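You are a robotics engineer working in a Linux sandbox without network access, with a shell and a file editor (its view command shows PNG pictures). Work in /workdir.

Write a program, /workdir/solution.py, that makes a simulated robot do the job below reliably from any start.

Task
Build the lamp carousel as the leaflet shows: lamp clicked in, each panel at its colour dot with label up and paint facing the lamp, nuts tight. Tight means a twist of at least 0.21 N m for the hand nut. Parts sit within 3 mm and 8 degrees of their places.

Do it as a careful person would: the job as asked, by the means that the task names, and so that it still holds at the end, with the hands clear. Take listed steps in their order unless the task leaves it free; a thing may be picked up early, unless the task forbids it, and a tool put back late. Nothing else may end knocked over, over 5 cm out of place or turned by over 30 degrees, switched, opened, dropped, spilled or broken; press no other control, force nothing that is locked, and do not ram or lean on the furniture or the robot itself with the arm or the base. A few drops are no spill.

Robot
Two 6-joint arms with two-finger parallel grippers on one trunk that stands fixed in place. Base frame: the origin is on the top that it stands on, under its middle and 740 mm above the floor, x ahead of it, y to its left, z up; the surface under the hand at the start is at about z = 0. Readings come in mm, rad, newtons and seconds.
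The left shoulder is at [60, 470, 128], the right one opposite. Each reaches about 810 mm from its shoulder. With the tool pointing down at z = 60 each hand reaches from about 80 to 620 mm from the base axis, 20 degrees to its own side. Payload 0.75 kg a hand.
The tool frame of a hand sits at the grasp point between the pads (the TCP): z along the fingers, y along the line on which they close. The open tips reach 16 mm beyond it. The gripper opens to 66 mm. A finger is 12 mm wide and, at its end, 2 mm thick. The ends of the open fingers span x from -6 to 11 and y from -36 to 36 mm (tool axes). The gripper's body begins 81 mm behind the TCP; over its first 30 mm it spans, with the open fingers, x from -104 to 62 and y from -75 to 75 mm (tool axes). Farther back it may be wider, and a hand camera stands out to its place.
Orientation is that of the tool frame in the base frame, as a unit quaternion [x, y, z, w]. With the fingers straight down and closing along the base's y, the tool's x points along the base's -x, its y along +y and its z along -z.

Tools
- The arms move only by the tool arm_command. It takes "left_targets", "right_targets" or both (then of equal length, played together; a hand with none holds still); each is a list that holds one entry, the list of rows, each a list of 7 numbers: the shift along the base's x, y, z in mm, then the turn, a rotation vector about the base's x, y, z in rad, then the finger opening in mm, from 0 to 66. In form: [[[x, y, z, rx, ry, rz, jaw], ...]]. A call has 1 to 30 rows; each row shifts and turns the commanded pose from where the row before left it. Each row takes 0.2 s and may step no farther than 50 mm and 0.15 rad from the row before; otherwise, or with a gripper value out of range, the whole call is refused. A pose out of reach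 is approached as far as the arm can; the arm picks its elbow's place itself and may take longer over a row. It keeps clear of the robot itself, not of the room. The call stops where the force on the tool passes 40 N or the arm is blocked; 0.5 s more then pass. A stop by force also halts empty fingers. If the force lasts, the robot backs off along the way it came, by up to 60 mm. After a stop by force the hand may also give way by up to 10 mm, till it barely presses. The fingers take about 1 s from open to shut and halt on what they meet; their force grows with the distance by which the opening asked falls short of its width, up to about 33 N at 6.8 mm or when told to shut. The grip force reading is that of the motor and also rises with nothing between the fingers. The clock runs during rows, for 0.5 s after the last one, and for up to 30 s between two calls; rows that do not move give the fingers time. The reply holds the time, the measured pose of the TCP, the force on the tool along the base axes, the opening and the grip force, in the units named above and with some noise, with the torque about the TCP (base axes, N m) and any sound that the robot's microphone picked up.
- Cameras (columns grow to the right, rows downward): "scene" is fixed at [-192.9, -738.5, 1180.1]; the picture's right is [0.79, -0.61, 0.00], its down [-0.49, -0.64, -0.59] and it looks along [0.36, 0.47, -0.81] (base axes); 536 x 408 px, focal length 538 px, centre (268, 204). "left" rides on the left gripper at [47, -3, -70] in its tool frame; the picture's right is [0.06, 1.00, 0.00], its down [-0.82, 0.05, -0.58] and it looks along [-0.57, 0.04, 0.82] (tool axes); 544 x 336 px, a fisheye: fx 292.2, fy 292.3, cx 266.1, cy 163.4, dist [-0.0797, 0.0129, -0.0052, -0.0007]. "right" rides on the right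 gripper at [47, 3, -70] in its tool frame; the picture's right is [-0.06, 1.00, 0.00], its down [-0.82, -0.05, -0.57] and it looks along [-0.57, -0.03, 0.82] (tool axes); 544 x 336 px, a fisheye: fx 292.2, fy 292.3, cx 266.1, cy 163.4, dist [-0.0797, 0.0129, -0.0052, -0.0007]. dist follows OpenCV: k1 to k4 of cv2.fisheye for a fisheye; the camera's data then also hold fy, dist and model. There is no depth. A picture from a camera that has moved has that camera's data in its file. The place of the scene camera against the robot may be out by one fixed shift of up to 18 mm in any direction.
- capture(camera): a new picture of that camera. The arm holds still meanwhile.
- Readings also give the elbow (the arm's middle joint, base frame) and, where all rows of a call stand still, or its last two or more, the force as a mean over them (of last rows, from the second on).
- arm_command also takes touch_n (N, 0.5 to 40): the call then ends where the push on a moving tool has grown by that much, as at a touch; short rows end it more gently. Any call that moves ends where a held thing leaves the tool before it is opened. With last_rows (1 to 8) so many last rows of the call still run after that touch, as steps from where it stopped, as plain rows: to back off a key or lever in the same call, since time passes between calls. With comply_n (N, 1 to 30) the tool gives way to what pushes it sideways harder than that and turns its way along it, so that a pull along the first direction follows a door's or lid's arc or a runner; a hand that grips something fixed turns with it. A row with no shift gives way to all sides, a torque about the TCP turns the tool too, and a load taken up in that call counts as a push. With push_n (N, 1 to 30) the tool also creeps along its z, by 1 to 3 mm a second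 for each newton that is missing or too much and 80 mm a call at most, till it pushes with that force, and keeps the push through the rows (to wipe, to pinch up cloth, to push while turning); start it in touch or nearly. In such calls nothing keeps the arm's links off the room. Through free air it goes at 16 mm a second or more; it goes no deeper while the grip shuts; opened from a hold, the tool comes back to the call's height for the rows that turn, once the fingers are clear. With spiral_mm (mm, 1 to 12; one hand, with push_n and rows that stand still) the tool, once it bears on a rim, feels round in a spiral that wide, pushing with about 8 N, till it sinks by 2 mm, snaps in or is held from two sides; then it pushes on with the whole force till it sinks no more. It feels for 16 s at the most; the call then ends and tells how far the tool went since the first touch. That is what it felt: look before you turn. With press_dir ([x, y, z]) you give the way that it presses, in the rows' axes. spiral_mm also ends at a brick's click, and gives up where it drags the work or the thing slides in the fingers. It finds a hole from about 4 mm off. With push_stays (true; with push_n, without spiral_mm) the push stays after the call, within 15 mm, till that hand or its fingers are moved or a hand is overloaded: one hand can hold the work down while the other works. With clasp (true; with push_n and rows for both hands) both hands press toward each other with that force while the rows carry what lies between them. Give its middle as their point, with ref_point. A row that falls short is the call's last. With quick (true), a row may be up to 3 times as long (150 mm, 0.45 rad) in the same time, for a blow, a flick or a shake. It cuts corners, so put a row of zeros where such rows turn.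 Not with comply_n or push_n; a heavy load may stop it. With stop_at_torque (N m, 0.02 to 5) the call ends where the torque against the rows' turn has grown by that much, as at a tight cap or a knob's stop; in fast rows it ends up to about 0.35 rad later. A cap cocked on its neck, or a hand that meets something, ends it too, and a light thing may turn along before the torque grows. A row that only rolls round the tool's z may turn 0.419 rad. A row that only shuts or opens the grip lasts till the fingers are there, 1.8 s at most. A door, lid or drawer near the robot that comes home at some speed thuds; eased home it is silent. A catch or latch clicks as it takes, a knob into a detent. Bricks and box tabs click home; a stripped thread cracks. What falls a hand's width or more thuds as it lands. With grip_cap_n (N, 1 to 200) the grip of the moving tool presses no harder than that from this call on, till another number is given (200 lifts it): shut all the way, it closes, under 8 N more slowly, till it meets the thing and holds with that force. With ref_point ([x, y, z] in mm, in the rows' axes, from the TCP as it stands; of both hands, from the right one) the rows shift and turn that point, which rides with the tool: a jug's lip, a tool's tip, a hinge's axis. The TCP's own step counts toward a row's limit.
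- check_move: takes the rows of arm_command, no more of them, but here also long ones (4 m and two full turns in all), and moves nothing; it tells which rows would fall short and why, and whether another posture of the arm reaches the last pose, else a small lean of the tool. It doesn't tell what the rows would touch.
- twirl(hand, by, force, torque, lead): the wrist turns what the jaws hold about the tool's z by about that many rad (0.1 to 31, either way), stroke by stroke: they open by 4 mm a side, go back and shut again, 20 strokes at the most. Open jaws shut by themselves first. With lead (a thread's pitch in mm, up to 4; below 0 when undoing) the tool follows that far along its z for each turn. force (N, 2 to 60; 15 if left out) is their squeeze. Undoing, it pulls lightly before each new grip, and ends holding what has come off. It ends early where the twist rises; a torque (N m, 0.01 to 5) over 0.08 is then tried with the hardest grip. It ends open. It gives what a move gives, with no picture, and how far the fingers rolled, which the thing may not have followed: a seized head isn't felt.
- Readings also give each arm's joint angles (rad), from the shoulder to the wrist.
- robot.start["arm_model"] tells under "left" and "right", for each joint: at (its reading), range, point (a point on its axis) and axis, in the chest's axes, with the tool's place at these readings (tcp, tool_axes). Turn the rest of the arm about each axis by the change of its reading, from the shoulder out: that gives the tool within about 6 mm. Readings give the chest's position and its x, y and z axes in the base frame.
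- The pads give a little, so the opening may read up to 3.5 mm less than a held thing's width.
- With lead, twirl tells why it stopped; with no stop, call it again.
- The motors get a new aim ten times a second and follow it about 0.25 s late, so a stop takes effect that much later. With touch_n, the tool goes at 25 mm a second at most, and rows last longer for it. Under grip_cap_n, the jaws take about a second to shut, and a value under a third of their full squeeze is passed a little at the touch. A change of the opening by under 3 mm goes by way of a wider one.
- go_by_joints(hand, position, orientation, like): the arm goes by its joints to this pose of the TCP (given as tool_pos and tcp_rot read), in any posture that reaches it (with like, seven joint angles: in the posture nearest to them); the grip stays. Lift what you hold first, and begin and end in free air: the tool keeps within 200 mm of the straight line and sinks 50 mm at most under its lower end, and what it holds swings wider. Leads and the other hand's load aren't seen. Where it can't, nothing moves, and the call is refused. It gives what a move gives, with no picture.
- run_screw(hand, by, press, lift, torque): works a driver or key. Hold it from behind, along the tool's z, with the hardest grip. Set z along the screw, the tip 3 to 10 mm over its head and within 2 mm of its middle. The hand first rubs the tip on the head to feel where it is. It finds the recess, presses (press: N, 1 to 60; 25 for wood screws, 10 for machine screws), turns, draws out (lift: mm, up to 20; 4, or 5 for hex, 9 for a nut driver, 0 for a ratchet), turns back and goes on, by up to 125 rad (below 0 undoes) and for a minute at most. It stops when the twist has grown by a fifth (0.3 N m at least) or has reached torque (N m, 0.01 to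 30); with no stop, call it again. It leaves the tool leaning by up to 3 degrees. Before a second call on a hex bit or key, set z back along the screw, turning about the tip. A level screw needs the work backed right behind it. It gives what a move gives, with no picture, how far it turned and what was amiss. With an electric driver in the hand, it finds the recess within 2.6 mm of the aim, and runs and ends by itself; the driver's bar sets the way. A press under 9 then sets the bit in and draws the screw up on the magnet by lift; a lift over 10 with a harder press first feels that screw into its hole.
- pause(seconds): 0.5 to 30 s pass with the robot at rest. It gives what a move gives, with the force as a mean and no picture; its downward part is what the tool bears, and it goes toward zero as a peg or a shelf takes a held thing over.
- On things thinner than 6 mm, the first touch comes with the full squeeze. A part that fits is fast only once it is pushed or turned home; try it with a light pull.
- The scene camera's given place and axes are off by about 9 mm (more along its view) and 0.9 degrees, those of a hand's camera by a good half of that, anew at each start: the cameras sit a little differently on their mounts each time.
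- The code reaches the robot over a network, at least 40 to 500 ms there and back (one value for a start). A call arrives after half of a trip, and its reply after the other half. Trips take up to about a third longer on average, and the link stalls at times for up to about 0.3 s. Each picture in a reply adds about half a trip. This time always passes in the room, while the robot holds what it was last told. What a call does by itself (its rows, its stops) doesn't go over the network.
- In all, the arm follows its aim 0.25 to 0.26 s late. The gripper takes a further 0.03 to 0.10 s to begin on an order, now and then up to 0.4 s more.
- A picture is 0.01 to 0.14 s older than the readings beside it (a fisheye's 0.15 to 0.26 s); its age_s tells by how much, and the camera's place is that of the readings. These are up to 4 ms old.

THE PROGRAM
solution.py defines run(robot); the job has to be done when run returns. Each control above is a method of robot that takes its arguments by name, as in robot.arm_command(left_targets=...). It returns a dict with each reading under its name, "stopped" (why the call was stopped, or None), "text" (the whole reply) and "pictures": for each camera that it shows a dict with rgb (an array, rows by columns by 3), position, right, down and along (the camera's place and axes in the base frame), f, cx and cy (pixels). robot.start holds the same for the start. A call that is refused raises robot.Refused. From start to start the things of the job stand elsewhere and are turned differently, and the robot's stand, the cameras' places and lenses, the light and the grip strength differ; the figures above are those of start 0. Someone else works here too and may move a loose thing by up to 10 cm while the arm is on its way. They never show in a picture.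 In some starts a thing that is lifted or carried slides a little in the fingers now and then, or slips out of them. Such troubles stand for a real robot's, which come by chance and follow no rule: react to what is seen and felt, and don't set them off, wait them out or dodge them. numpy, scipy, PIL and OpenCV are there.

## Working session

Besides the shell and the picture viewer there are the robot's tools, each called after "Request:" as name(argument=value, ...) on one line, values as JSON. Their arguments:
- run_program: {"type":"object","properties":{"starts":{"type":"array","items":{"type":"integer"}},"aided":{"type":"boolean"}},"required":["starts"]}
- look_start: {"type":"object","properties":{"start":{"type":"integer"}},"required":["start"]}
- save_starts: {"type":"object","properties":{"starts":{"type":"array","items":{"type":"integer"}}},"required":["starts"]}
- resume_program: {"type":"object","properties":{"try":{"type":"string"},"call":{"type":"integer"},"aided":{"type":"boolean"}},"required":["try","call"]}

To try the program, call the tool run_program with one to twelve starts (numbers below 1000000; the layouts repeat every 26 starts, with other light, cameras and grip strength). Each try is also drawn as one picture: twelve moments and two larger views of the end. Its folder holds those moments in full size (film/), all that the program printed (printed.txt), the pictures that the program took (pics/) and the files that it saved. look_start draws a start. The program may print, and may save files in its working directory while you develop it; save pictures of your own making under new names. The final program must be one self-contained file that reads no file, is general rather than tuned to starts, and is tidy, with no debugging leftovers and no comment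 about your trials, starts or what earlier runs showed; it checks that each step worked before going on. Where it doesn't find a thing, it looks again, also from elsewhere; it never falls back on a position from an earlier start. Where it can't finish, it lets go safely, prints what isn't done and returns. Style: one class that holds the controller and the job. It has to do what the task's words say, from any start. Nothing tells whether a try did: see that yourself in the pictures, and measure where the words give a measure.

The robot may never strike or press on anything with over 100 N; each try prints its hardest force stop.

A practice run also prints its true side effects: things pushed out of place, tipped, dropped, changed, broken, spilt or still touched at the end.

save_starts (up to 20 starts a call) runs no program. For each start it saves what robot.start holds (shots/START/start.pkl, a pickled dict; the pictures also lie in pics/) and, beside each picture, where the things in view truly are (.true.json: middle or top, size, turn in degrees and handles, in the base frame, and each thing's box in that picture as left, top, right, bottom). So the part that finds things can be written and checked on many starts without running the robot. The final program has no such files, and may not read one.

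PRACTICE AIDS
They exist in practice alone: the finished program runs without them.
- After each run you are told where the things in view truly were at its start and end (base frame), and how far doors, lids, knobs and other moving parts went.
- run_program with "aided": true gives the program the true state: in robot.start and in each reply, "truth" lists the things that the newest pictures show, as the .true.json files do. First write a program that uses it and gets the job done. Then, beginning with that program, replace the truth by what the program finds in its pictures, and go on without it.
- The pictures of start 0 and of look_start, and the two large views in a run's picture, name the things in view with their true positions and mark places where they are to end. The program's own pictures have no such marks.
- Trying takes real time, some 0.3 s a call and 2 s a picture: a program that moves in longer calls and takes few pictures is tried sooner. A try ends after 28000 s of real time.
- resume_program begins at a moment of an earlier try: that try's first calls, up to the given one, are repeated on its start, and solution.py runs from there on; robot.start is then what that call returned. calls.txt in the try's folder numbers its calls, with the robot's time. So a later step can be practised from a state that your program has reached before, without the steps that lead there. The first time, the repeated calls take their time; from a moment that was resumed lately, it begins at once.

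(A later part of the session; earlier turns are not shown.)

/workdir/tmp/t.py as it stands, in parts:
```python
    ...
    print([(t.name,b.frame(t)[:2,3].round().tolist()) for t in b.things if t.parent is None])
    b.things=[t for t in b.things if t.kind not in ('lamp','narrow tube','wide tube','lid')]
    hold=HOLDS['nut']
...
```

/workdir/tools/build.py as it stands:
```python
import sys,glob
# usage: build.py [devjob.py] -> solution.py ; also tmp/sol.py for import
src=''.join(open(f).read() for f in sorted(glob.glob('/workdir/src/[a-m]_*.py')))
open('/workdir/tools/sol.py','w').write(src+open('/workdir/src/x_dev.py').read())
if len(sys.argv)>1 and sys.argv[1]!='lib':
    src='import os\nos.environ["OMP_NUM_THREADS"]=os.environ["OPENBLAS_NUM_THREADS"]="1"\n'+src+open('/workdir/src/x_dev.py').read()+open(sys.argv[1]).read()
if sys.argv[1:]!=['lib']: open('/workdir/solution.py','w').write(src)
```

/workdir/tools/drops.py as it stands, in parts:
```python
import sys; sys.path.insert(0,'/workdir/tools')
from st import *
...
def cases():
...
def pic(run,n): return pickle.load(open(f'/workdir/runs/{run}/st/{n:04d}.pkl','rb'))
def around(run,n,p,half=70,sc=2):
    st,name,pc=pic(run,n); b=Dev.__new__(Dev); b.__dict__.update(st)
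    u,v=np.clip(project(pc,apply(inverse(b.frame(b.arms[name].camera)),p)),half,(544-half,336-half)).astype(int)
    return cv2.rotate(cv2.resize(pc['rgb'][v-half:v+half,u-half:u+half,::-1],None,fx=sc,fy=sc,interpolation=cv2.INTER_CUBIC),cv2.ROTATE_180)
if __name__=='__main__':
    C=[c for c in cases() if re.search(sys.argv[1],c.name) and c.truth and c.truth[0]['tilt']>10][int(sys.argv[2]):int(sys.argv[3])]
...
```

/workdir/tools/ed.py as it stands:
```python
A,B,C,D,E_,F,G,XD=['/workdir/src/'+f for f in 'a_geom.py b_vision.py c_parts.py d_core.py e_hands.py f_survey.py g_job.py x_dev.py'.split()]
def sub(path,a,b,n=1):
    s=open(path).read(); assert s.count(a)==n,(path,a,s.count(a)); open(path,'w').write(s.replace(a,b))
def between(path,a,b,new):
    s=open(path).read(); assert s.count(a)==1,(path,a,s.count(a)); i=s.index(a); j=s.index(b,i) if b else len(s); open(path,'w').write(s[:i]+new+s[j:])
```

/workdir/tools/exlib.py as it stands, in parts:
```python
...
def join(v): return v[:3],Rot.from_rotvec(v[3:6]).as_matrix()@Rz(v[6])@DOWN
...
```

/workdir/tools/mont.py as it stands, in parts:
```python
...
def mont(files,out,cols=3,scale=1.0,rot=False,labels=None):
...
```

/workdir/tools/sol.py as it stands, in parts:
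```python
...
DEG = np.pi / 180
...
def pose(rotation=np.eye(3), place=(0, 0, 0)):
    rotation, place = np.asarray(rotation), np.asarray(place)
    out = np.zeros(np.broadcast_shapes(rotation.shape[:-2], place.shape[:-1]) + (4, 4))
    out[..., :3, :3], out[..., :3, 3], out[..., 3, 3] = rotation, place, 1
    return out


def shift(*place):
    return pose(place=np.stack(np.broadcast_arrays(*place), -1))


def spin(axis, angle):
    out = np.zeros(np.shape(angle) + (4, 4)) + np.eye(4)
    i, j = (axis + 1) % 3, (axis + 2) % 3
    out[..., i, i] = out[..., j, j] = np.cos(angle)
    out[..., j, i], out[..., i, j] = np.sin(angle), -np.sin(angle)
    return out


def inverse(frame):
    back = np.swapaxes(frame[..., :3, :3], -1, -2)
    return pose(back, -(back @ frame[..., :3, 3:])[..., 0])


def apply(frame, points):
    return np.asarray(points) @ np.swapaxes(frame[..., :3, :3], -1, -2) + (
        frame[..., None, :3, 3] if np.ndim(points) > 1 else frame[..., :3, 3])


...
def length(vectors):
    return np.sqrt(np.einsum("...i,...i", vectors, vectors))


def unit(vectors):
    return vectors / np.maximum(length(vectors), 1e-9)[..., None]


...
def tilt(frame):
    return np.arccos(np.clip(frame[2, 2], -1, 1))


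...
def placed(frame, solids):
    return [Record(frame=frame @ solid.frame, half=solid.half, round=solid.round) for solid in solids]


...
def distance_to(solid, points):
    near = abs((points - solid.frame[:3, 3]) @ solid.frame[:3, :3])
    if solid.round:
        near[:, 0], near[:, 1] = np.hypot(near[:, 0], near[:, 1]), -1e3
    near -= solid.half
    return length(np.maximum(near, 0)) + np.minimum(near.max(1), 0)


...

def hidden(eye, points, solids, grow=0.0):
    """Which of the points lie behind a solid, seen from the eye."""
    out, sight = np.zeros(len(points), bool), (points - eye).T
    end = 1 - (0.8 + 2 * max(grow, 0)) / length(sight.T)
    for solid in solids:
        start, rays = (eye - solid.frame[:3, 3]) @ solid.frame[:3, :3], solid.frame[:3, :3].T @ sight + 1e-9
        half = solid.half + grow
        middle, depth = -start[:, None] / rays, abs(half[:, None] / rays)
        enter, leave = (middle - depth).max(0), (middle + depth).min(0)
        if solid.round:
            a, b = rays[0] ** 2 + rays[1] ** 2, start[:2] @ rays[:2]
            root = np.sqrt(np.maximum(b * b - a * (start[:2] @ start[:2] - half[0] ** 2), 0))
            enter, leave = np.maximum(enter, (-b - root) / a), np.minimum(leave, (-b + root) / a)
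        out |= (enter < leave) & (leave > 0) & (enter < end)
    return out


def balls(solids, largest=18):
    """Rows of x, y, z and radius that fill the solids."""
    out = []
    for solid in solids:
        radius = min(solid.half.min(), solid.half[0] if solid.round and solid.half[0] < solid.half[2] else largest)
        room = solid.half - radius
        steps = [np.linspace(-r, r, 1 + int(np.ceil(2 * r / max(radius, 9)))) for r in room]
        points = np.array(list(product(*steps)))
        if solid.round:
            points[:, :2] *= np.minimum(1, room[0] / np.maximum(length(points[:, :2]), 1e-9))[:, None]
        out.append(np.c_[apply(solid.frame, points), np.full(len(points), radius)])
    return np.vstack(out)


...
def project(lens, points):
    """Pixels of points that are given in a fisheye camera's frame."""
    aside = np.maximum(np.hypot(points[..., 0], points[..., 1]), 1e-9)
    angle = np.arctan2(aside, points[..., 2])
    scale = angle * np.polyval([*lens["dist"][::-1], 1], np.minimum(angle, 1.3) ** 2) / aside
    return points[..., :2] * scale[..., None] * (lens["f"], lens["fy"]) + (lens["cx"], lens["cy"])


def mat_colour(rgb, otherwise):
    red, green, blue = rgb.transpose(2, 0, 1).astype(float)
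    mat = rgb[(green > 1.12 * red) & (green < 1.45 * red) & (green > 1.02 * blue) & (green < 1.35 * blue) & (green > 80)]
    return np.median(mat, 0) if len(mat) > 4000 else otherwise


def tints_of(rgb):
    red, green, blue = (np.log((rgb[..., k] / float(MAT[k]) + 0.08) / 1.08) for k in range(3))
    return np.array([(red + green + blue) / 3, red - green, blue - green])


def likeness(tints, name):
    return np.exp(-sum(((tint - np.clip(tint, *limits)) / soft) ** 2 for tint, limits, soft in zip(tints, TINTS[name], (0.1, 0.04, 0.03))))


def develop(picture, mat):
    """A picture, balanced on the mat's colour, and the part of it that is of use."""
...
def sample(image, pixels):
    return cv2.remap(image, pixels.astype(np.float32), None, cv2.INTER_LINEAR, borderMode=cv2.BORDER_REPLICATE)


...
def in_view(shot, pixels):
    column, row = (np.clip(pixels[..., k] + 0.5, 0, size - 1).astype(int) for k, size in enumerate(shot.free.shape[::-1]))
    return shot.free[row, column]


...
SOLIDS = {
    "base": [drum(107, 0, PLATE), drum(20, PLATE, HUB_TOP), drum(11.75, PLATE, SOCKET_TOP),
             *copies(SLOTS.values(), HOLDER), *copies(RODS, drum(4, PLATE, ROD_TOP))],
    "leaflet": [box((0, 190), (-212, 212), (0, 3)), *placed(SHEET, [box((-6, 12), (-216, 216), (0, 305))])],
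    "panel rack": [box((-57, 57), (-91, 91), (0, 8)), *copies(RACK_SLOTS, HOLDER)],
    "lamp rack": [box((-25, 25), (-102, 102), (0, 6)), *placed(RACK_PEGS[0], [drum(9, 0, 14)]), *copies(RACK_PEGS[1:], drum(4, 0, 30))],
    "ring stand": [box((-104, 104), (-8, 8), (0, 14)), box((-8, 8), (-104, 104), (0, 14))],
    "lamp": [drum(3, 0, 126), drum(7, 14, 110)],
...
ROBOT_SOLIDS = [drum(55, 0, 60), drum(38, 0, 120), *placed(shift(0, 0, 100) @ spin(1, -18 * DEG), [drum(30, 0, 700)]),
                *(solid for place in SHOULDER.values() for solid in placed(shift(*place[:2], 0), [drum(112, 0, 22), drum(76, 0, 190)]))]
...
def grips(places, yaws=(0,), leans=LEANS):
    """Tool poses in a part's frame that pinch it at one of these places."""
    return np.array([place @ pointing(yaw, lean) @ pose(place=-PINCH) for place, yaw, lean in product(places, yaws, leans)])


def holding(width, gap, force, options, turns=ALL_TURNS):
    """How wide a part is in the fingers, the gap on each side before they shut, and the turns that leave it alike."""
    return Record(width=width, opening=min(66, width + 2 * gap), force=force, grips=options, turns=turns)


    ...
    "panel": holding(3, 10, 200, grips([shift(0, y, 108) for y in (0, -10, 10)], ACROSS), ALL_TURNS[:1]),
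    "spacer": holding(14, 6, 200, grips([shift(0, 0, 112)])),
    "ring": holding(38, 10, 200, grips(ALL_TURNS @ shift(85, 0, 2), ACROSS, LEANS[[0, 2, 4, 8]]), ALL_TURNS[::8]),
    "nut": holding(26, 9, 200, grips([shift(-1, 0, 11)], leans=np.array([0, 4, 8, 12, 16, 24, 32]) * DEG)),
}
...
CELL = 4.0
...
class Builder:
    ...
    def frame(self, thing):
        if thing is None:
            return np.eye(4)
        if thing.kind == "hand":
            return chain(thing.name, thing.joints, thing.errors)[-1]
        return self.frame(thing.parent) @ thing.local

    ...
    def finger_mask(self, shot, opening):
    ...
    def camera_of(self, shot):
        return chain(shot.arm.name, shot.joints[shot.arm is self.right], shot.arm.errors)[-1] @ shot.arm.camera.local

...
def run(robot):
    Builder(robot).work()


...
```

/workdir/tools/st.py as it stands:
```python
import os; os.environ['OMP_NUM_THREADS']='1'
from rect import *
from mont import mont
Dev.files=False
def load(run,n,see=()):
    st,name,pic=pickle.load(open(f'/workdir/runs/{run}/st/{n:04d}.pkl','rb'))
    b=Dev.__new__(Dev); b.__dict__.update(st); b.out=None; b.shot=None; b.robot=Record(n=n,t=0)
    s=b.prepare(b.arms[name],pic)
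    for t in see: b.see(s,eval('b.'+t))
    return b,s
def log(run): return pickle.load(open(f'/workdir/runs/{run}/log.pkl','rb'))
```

View /workdir/tmp/m.png

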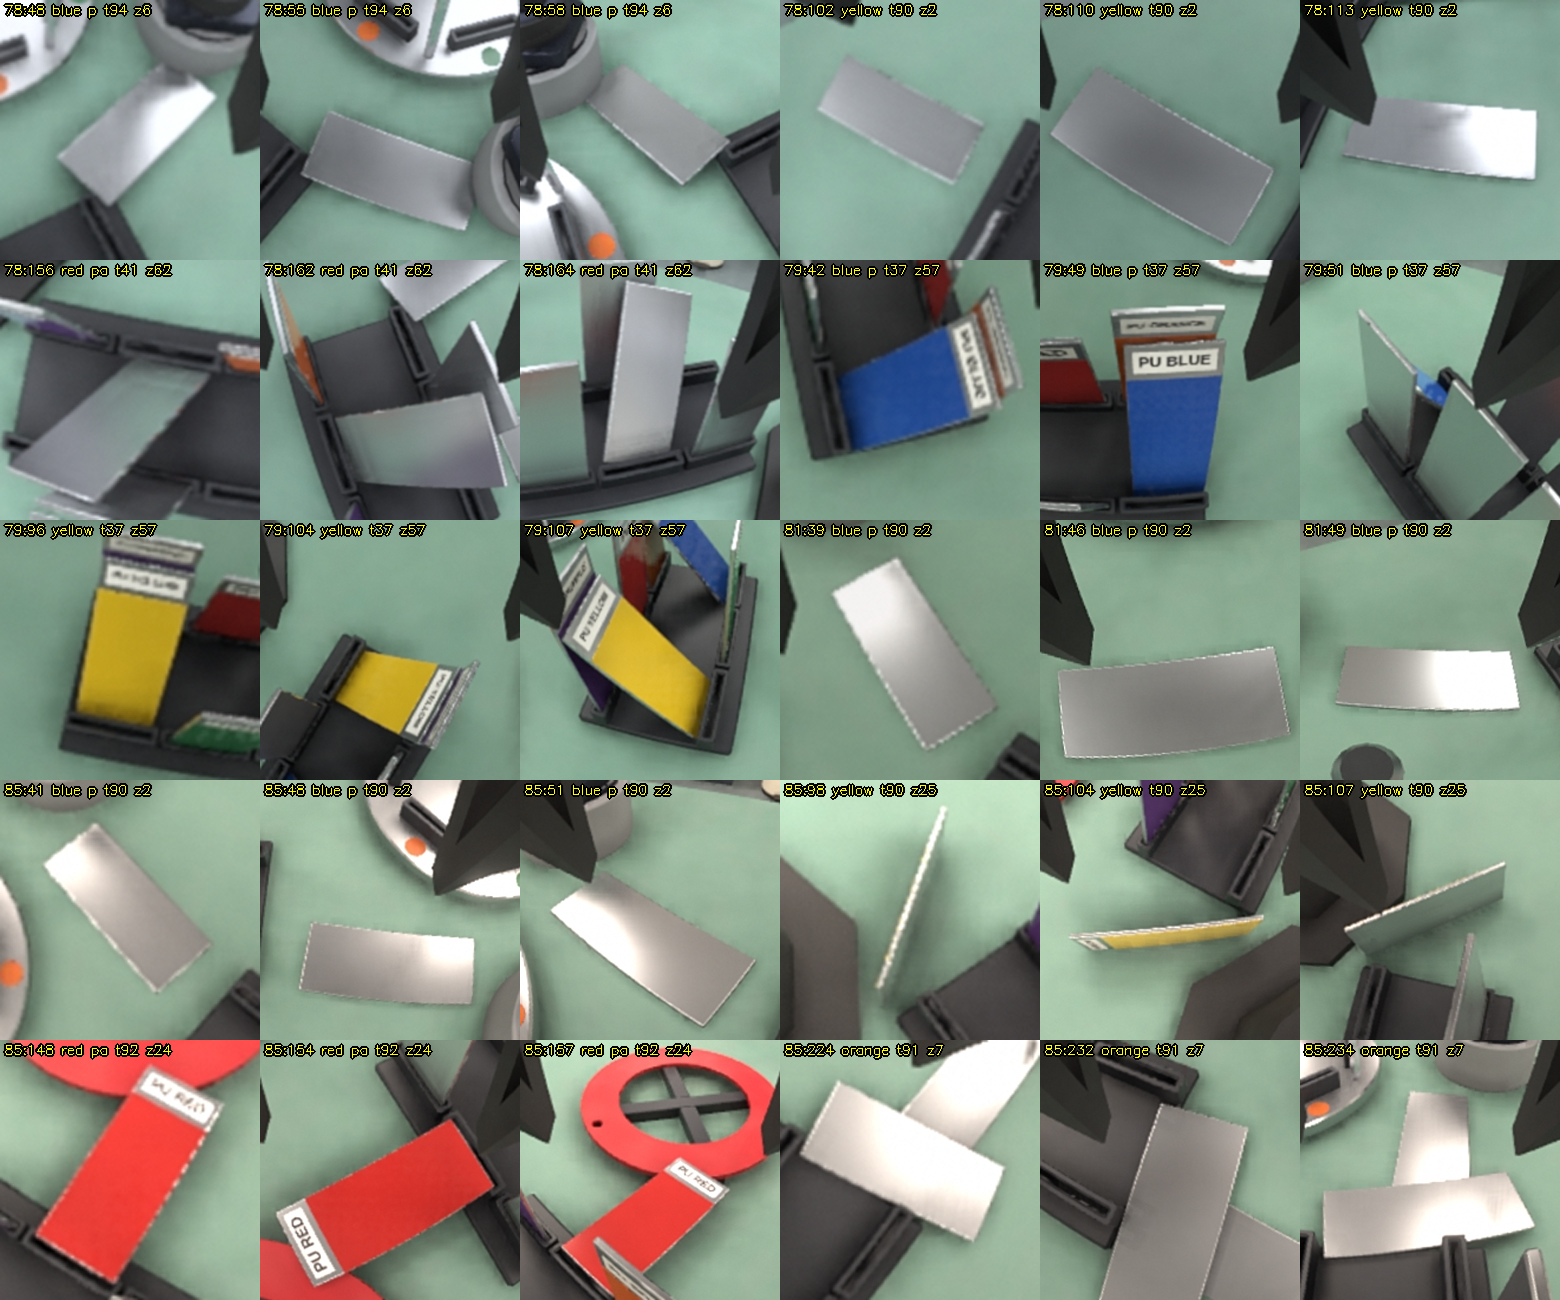

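```bash
cd /workdir; python3 tools/drops.py "lamp|lid|narrow" 0 10
```

```text
(no output)
```

View /workdir/tmp/m.png

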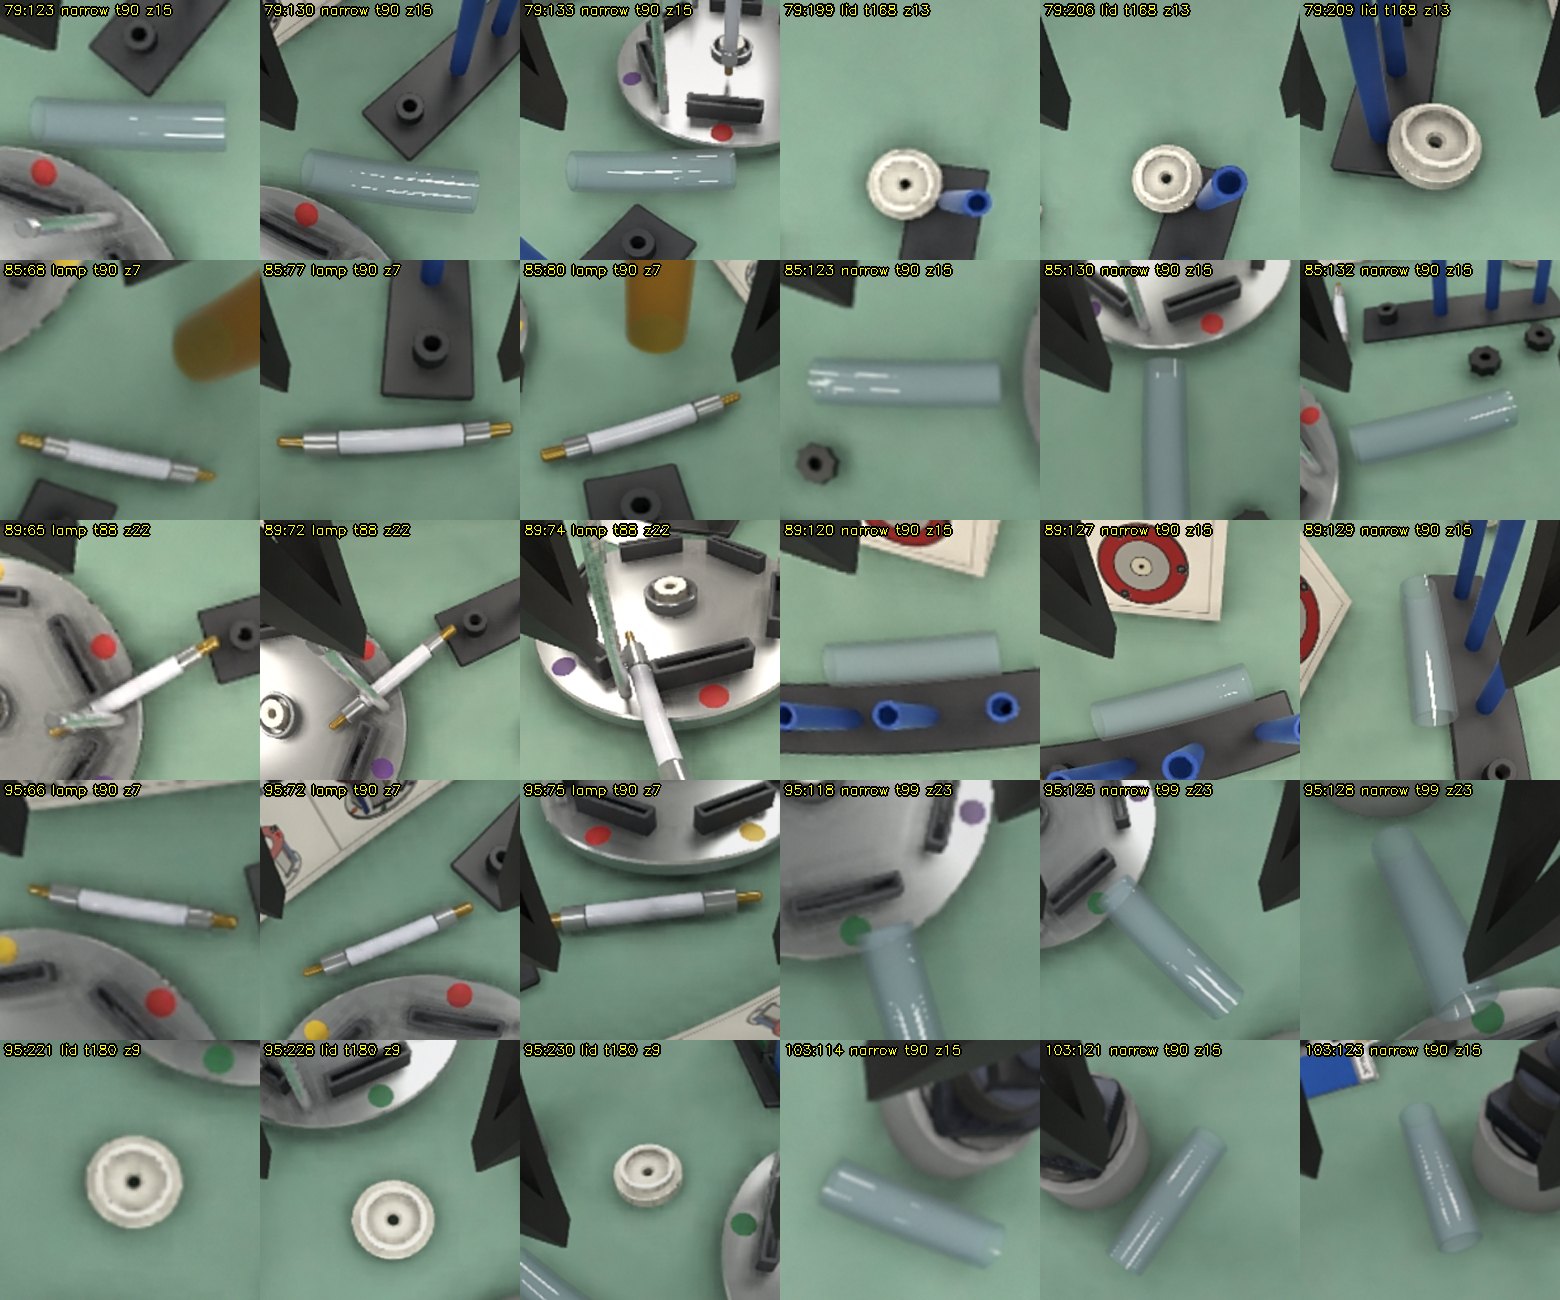

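```bash
cd /workdir; cp -r src bak/src_5; cat > tmp/e.py <<'E'
from ed import *
between(A,'def hidden(eye','def balls(','''def sight(eye, points, solids, grow=0.0):
    """How far the eye sees towards each point before a solid is in the way."""
    out, ways = np.full(len(points), np.inf), unit(points - eye).T
    for solid in solids:
        start, rays = (eye - solid.frame[:3, 3]) @ solid.frame[:3, :3], solid.frame[:3, :3].T @ ways + 1e-9
        half = solid.half + grow
        middle, depth = -start[:, None] / rays, abs(half[:, None] / rays)
        enter, leave = (middle - depth).max(0), (middle + depth).min(0)
        if solid.round:
            a, b = rays[0] ** 2 + rays[1] ** 2, start[:2] @ rays[:2]
            root = np.sqrt(np.maximum(b * b - a * (start[:2] @ start[:2] - half[0] ** 2), 0))
            enter, leave = np.maximum(enter, (-b - root) / a), np.minimum(leave, (-b + root) / a)
        out = np.where((enter < leave) & (leave > 0) & (enter < out), enter, out)
    return out


def hidden(eye, points, solids, grow=0.0):
    return sight(eye, points, solids, grow) < length(points - eye) - 0.8 - 2 * max(grow, 0)


''')
sub(B,'''def mat_colour(''','''def pixel_rays(lens, pixels):
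    aside = (pixels - (lens["cx"], lens["cy"])) / (lens["f"], lens["fy"]) + 1e-9
    angle = length(aside)
    for _ in range(3):
        angle = length(aside) / np.polyval([*lens["dist"][::-1], 1], angle ** 2)
    return np.c_[unit(aside) * np.sin(angle)[:, None], np.cos(angle)]


def mat_colour(''')
sub(C,'''"spacer": holding(14, 6, 200, grips([shift(0, 0, 112)])),''','''"spacer": holding(14, 6, 200, grips([shift(0, 0, 106)])),''')
sub(C,'''leans=np.array([0, 4, 8, 12, 16, 24, 32]) * DEG)),''','''leans=np.array([0, 4, 8, 12, 16, 24, 32, 42, -12, -24]) * DEG)),''')
E
PYTHONPATH=tools python3 tmp/e.py; python3 tools/build.py lib
cat > tmp/hunt.py <<'E'
import sys; sys.path.insert(0,'/workdir/tools')
from drops import *
TINT_OF={"panel rack":"black","lamp rack":"black","ring stand":"black","nut":"black","ring":"red","spacer":"blue","wide tube":"amber","narrow tube":"glassy"}
def middle_of(kind):
    return shift(0,0,max(s.frame[2,3]+s.half[2] for s in SOLIDS[kind])/2)
def strangeness(self, shot, thing):
    camera, tints = self.camera_of(shot), tints_of(shot.rgb)
    rows, columns = np.indices(shot.free.shape)[:, 1::3, 1::3]
    points = apply(camera, pixel_rays(shot.lens, np.c_[columns.ravel(), rows.ravel()]))
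    own = TINT_OF.get(thing.kind)
    plain = {tint: [each for each in self.things if TINT_OF.get(each.kind) == tint != own] for tint in ("black", "red")}
    groups = {tint: [s for each in plain[tint] for s in placed(self.frame(each), SOLIDS[each.kind])] for tint in plain}
    groups[None] = ROBOT_SOLIDS + self.solids((thing, shot.arm, *plain["black"], *plain["red"]), cameras=True)
    depths = {tint: cv2.resize(sight(camera[:3, 3], points, solids, 2.5).reshape(rows.shape), shot.free.shape[::-1], interpolation=cv2.INTER_NEAREST) for tint, solids in groups.items()}
    odd = 1 - likeness(tints, "mat")
    for tint in plain:
        odd *= 1 - likeness(tints, tint) * np.isfinite(depths[tint])
    weight = np.where(np.isfinite(depths[None]), 1 - odd, 1)
    return np.dstack([(2 * odd - 1) * weight, weight * shot.free, np.minimum.reduce([*depths.values(), 1e4 + 0 * odd])]).astype(np.float32)

def hunt(self, shots, thing, around, reach=220):
    shape = (2 * int(reach / CELL), 2 * int(reach / CELL), 42)
    corner = np.r_[around[:2] - reach, -1.5 * CELL]
    grid = corner + CELL * np.indices(shape).reshape(3, -1).T
    total = count = 0
    for shot in shots:
        camera = self.camera_of(shot); local = apply(inverse(camera), grid)
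        pixels = project(shot.lens, local)
        odd, weight, depth = sample(strangeness(self, shot, thing), pixels.reshape(shape[0], -1, 2)).reshape(-1, 3).T
        seen = in_view(shot, pixels) & (length(local) < depth + 4)
        total, count = total + odd * seen, count + weight * seen
    volume = np.where(grid[:, 2] < 0, -1, total / (count + 0.7)).reshape(shape)
    cloud = self.rng.uniform(-1, 1, (60000, 3)) * (np.max([abs(s.frame[:3, 3]) + length(s.half) for s in SOLIDS[thing.kind]]) + 10)
    middle = middle_of(thing.kind)
    solids = placed(inverse(middle), SOLIDS[thing.kind])
    b = balls(solids); cloud = self.rng.uniform(-1, 1, (20000, 3)) * ((abs(b[:, :3]) + b[:, 3:]).max(0) + 9)
    gaps = np.min([distance_to(s, cloud) for s in solids], 0)
    probes = np.vstack([cloud[gaps < 0][:90], cloud[(gaps > 3) & (gaps < 9)][:90]])
    weights = np.repeat([1, -0.5], 90) / 90
    def score(frames):
        cells = np.clip(np.round((apply(frames, probes) - corner) / CELL).astype(int), 0, np.array(shape) - 1)
        return volume[cells[..., 0], cells[..., 1], cells[..., 2]] @ weights
    n = 6000
    p = np.maximum(volume.ravel(), 0) ** 4; places = grid[self.rng.choice(len(grid), n, p=p / p.sum())]
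    turns = Rotation.random(n, self.rng).as_matrix()
    level = (spin(2, self.rng.uniform(0, 7, n // 2)) @ spin(1, self.rng.integers(4, size=n // 2) * np.pi / 2))[:, :3, :3]
    turns[::2] = level
    frames = pose(turns, places) @ pose(place=-probes[self.rng.integers(90, size=n)] * 0.8)
    size = length(probes).max()
    for step, keep in zip(np.geomspace(12, 1.5, 36), np.geomspace(400, 60, 36).astype(int)):
        if frames.ndim == 3: scores = score(frames)
        frames = frames[np.argsort(-scores)[:keep]]
        jitter = self.rng.normal(size=(keep * 8, 6)) * step * np.repeat([1, 1.5 / size], 3) * self.rng.uniform(0, 1, (keep * 8, 1)); jitter[::8] = 0
        tries = frames[:, None] @ pose(Rotation.from_rotvec(jitter[:, 3:]).as_matrix(), jitter[:, :3]).reshape(keep, 8, 4, 4)
        frames = tries[range(keep), score(tries).argmax(1)]
    scores = score(frames); out = []
    for k in np.argsort(-scores):
        if all(length(frames[k, :3, 3] - f[:3, 3]) > 15 for f, _ in out): out.append((frames[k], scores[k]))
    return [(f @ inverse(middle), s) for f, s in out[:3]], volume

def setup(c, which):
    b,_=load(c.run,which[-1]); b.misfits=[]; shots=[]
    for n in which:
        st,name,pc=pic(c.run,n); arm=b.arms[name]
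        s=develop(pc,mat_colour(pc['rgb'],arm.mat)); s.arm=arm; s.joints=[a.joints for a in st['arms'].values()]; s.free&=~b.finger_mask(s,st['arms'][name].opening); s.marks=[]; s.n=n; shots.append(s)
    return b,shots
if __name__=='__main__':
  for c in cases():
    if not re.search(sys.argv[1],c.name+c.run): continue
    b,shots=setup(c,c.far); t=b.things[c.index]; t0=time.process_time()
    out,vol=hunt(b,shots,t,c.at)
    res=[]
    for f,s in out:
        ce=(f@middle_of(t.kind))[:3,3]; tr=min(c.truth,key=lambda x:length(ce-x['centre'])) if c.truth else dict(centre=[0,0,0],tilt=0)
        res.append(f"s{s:.2f} d{length(ce-tr['centre']):.0f} tilt{90-abs(90-tilt(f)/DEG):.0f}/{90-abs(90-tr['tilt'])}")
    print(c.run[9:],c.n0,c.name,f'{time.process_time()-t0:.1f}s',' | '.join(res),flush=True)
E
(python3 tmp/hunt.py "start(78|79|81|85)" > tmp/d0.txt & python3 tmp/hunt.py "start(89|95|103)" > tmp/d1.txt; wait); cat tmp/d0.txt tmp/d1.txt
```

```text
78 45 blue panel 1.5s s0.94 d11 tilt89/86 | s0.77 d33 tilt89/86 | s0.74 d16 tilt89/86
78 71 lamp 1.3s s0.77 d11 tilt1/0 | s0.70 d204 tilt63/0 | s0.68 d16 tilt2/0
78 98 yellow panel 1.5s s0.95 d5 tilt88/90 | s0.94 d20 tilt90/90 | s0.91 d239 tilt90/90
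78 127 narrow tube 1.4s s0.68 d7 tilt1/0 | s0.61 d17 tilt3/0 | s0.56 d283 tilt81/0
78 153 red panel 1.3s s0.81 d324 tilt89/41 | s0.79 d281 tilt89/41 | s0.71 d170 tilt90/41
78 177 wide tube 1.4s s0.75 d12 tilt7/0 | s0.70 d14 tilt21/0 | s0.69 d10 tilt15/0
78 205 lid 1.2s s1.04 d8 tilt14/0
78 231 spacer 1.3s s0.97 d10 tilt88/86 | s0.89 d14 tilt89/86 | s0.79 d180 tilt90/86
79 38 blue panel 1.3s s0.62 d348 tilt90/37 | s0.60 d354 tilt89/37 | s0.58 d213 tilt88/37
79 64 lamp 1.2s s0.63 d235 tilt71/0 | s0.61 d235 tilt81/0 | s0.61 d256 tilt81/0
79 93 yellow panel 1.2s s0.62 d130 tilt31/37 | s0.61 d8 tilt35/37 | s0.58 d136 tilt34/37
79 120 narrow tube 1.3s s1.04 d4 tilt89/90 | s0.86 d13 tilt86/90 | s0.72 d47 tilt20/90
79 145 spacer 1.2s s0.90 d81 tilt88/81 | s0.76 d210 tilt4/0 | s0.75 d78 tilt90/81
79 170 wide tube 1.3s s0.84 d33 tilt2/88 | s0.83 d9 tilt88/88 | s0.81 d37 tilt5/88
79 197 lid 1.2s s0.98 d3 tilt11/12 | s0.80 d14 tilt72/12 | s0.76 d263 tilt8/12
79 221 spacer 1.3s s0.89 d6 tilt3/0 | s0.80 d76 tilt90/82 | s0.80 d13 tilt3/0
81 36 blue panel 1.2s s1.10 d2 tilt89/90 | s0.78 d22 tilt89/90 | s0.70 d20 tilt89/90
81 63 lamp 1.2s s0.72 d161 tilt62/0 | s0.68 d10 tilt4/0 | s0.67 d9 tilt3/0
81 91 yellow panel 1.3s s0.73 d276 tilt89/4 | s0.60 d341 tilt90/4 | s0.58 d346 tilt87/4
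81 118 red panel 1.3s s0.97 d212 tilt89/3 | s0.76 d227 tilt90/3 | s0.76 d195 tilt87/3
81 143 spacer 1.4s s0.85 d7 tilt2/0 | s0.76 d14 tilt3/0 | s0.75 d31 tilt2/0
81 169 wide tube 1.5s s0.90 d6 tilt89/86
81 193 lid 1.4s s1.03 d8 tilt6/0 | s0.87 d12 tilt74/0 | s0.78 d243 tilt21/0
81 216 spacer 1.4s s0.88 d20 tilt87/86 | s0.86 d22 tilt89/86 | s0.85 d5 tilt1/0
85 38 blue panel 1.3s s1.02 d3 tilt90/90 | s0.70 d18 tilt90/90 | s0.64 d339 tilt89/90
85 65 lamp 1.2s s1.06 d8 tilt89/90 | s0.95 d13 tilt87/90 | s0.79 d394 tilt87/90
85 95 yellow panel 1.2s s0.65 d292 tilt90/90 | s0.63 d253 tilt45/90 | s0.61 d210 tilt54/90
85 120 narrow tube 1.2s s1.04 d3 tilt89/90 | s0.78 d15 tilt63/90 | s0.70 d30 tilt43/90
85 145 red panel 1.2s s0.86 d30 tilt89/88 | s0.82 d20 tilt90/88 | s0.82 d29 tilt90/88
85 170 spacer 1.2s s1.04 d94 tilt88/0 | s0.90 d7 tilt3/0 | s0.80 d22 tilt2/0
85 195 wide tube 1.3s s0.88 d4 tilt89/90 | s0.87 d11 tilt89/90
85 221 orange panel 1.5s s1.01 d5 tilt89/89 | s1.00 d47 tilt90/89 | s0.89 d26 tilt90/89
85 247 lid 1.3s s1.06 d4 tilt3/0 | s0.85 d20 tilt78/0 | s0.79 d221 tilt3/0
85 272 green panel 1.3s s0.87 d61 tilt89/87 | s0.86 d7 tilt89/87 | s0.84 d41 tilt90/87
85 297 spacer 1.3s s1.10 d85 tilt89/90 | s0.95 d5 tilt89/87 | s0.94 d57 tilt90/90
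89 36 blue panel 1.4s s1.03 d8 tilt88/90 | s0.83 d18 tilt89/90 | s0.82 d23 tilt89/90
89 62 lamp 1.3s s0.73 d33 tilt33/88 | s0.61 d374 tilt4/88 | s0.60 d251 tilt83/88
89 90 yellow panel 1.5s s1.00 d2 tilt88/86 | s0.85 d24 tilt89/86 | s0.71 d39 tilt89/86
89 117 narrow tube 1.3s s0.97 d3 tilt89/90 | s0.65 d311 tilt84/90 | s0.61 d301 tilt56/90
89 147 red panel 1.3s s0.74 d7 tilt75/75 | s0.74 d175 tilt89/75 | s0.71 d19 tilt89/75
89 171 spacer 1.4s s0.87 d76 tilt89/0 | s0.86 d5 tilt0/0 | s0.81 d16 tilt1/0
89 194 wide tube 1.3s s0.98 d5 tilt86/90 | s0.64 d24 tilt42/90 | s0.62 d172 tilt56/90
89 222 orange panel 1.3s s0.77 d88 tilt76/4 | s0.68 d99 tilt89/4 | s0.65 d85 tilt90/4
89 246 lid 1.3s s1.02 d7 tilt1/0 | s0.85 d19 tilt69/0
89 269 green panel 1.2s s0.96 d128 tilt90/37 | s0.88 d167 tilt90/37 | s0.73 d171 tilt89/37
89 296 spacer 1.2s s0.92 d5 tilt1/0 | s0.90 d94 tilt90/0 | s0.81 d21 tilt1/0
95 38 blue panel 1.3s s0.60 d305 tilt10/84 | s0.55 d211 tilt66/84 | s0.53 d292 tilt89/84
95 63 lamp 1.3s s1.06 d2 tilt89/90 | s0.99 d18 tilt90/90 | s0.99 d19 tilt86/90
95 90 yellow panel 1.3s s0.68 d293 tilt89/48 | s0.65 d256 tilt89/48 | s0.63 d175 tilt87/48
95 115 narrow tube 1.4s s0.89 d11 tilt85/81 | s0.86 d7 tilt78/81 | s0.73 d29 tilt62/81
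95 144 red panel 1.3s s0.76 d303 tilt88/34 | s0.66 d326 tilt90/34 | s0.66 d234 tilt63/34
95 170 spacer 1.2s s0.99 d106 tilt89/0 | s0.82 d103 tilt90/0 | s0.79 d110 tilt1/0
95 195 wide tube 1.2s s0.99 d4 tilt90/90 | s0.80 d16 tilt67/90 | s0.72 d264 tilt86/90
95 219 lid 1.2s s1.06 d3 tilt3/0 | s0.90 d130 tilt59/0 | s0.82 d172 tilt1/0
95 243 spacer 1.2s s0.95 d2 tilt90/90 | s0.92 d7 tilt3/0 | s0.92 d84 tilt89/90
103 36 blue panel 1.4s s0.93 d12 tilt90/90 | s0.85 d22 tilt90/90 | s0.82 d13 tilt90/90
103 61 lamp 1.4s s0.88 d243 tilt84/0 | s0.83 d264 tilt89/0 | s0.82 d18 tilt1/0
103 85 yellow panel 1.3s s0.72 d291 tilt90/0 | s0.72 d332 tilt89/0 | s0.71 d263 tilt90/0
103 111 narrow tube 1.3s s0.99 d5 tilt90/90 | s0.86 d151 tilt86/90 | s0.85 d163 tilt83/90
103 136 red panel 1.2s s0.83 d248 tilt89/44 | s0.80 d277 tilt90/44 | s0.78 d305 tilt90/44
103 161 wide tube 1.3s s0.75 d36 tilt89/67 | s0.74 d37 tilt1/67 | s0.70 d155 tilt89/67
103 187 orange panel 1.3s s0.88 d23 tilt90/77 | s0.87 d347 tilt90/77 | s0.85 d42 tilt89/77
103 217 lid 1.2s s1.05 d6 tilt2/0
103 241 spacer 1.2s s0.90 d6 tilt3/0 | s0.83 d157 tilt6/0 | s0.80 d147 tilt89/0
```

```bash
cd /workdir; cat > tmp/t.py <<'E'
import sys; sys.path.insert(0,'/workdir/tmp')
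from hunt import *
ims=[];lab=[]
for c in cases():
    if (c.run[9:],c.n0) not in (('78',153),('79',38),('95',38),('95',90),('103',136)): continue
    b,shots=setup(c,c.far); t=b.things[c.index]
    for s in shots:
        e=strangeness(b,s,t); u,v=np.clip(project(s.lens,apply(inverse(b.camera_of(s)),np.array(c.truth[0]['centre']))),100,(444,236)).astype(int)
        a=s.lens['rgb'][:,:,::-1]; m=np.dstack([np.clip(-e[...,0],0,1)*200,(1-e[...,1])*120,np.clip(e[...,0],0,1)*255]).astype(np.uint8)
        for i in (a,m): ims.append(cv2.resize(cv2.rotate(i[v-100:v+100,u-100:u+100],cv2.ROTATE_180),None,fx=1.25,fy=1.25)); lab.append(f'{c.run[9:]}:{s.n} {c.name}')
mont(ims,'/workdir/tmp/m.png',6,labels=lab)
E
python3 tmp/t.py
```

```text
(no output)
```

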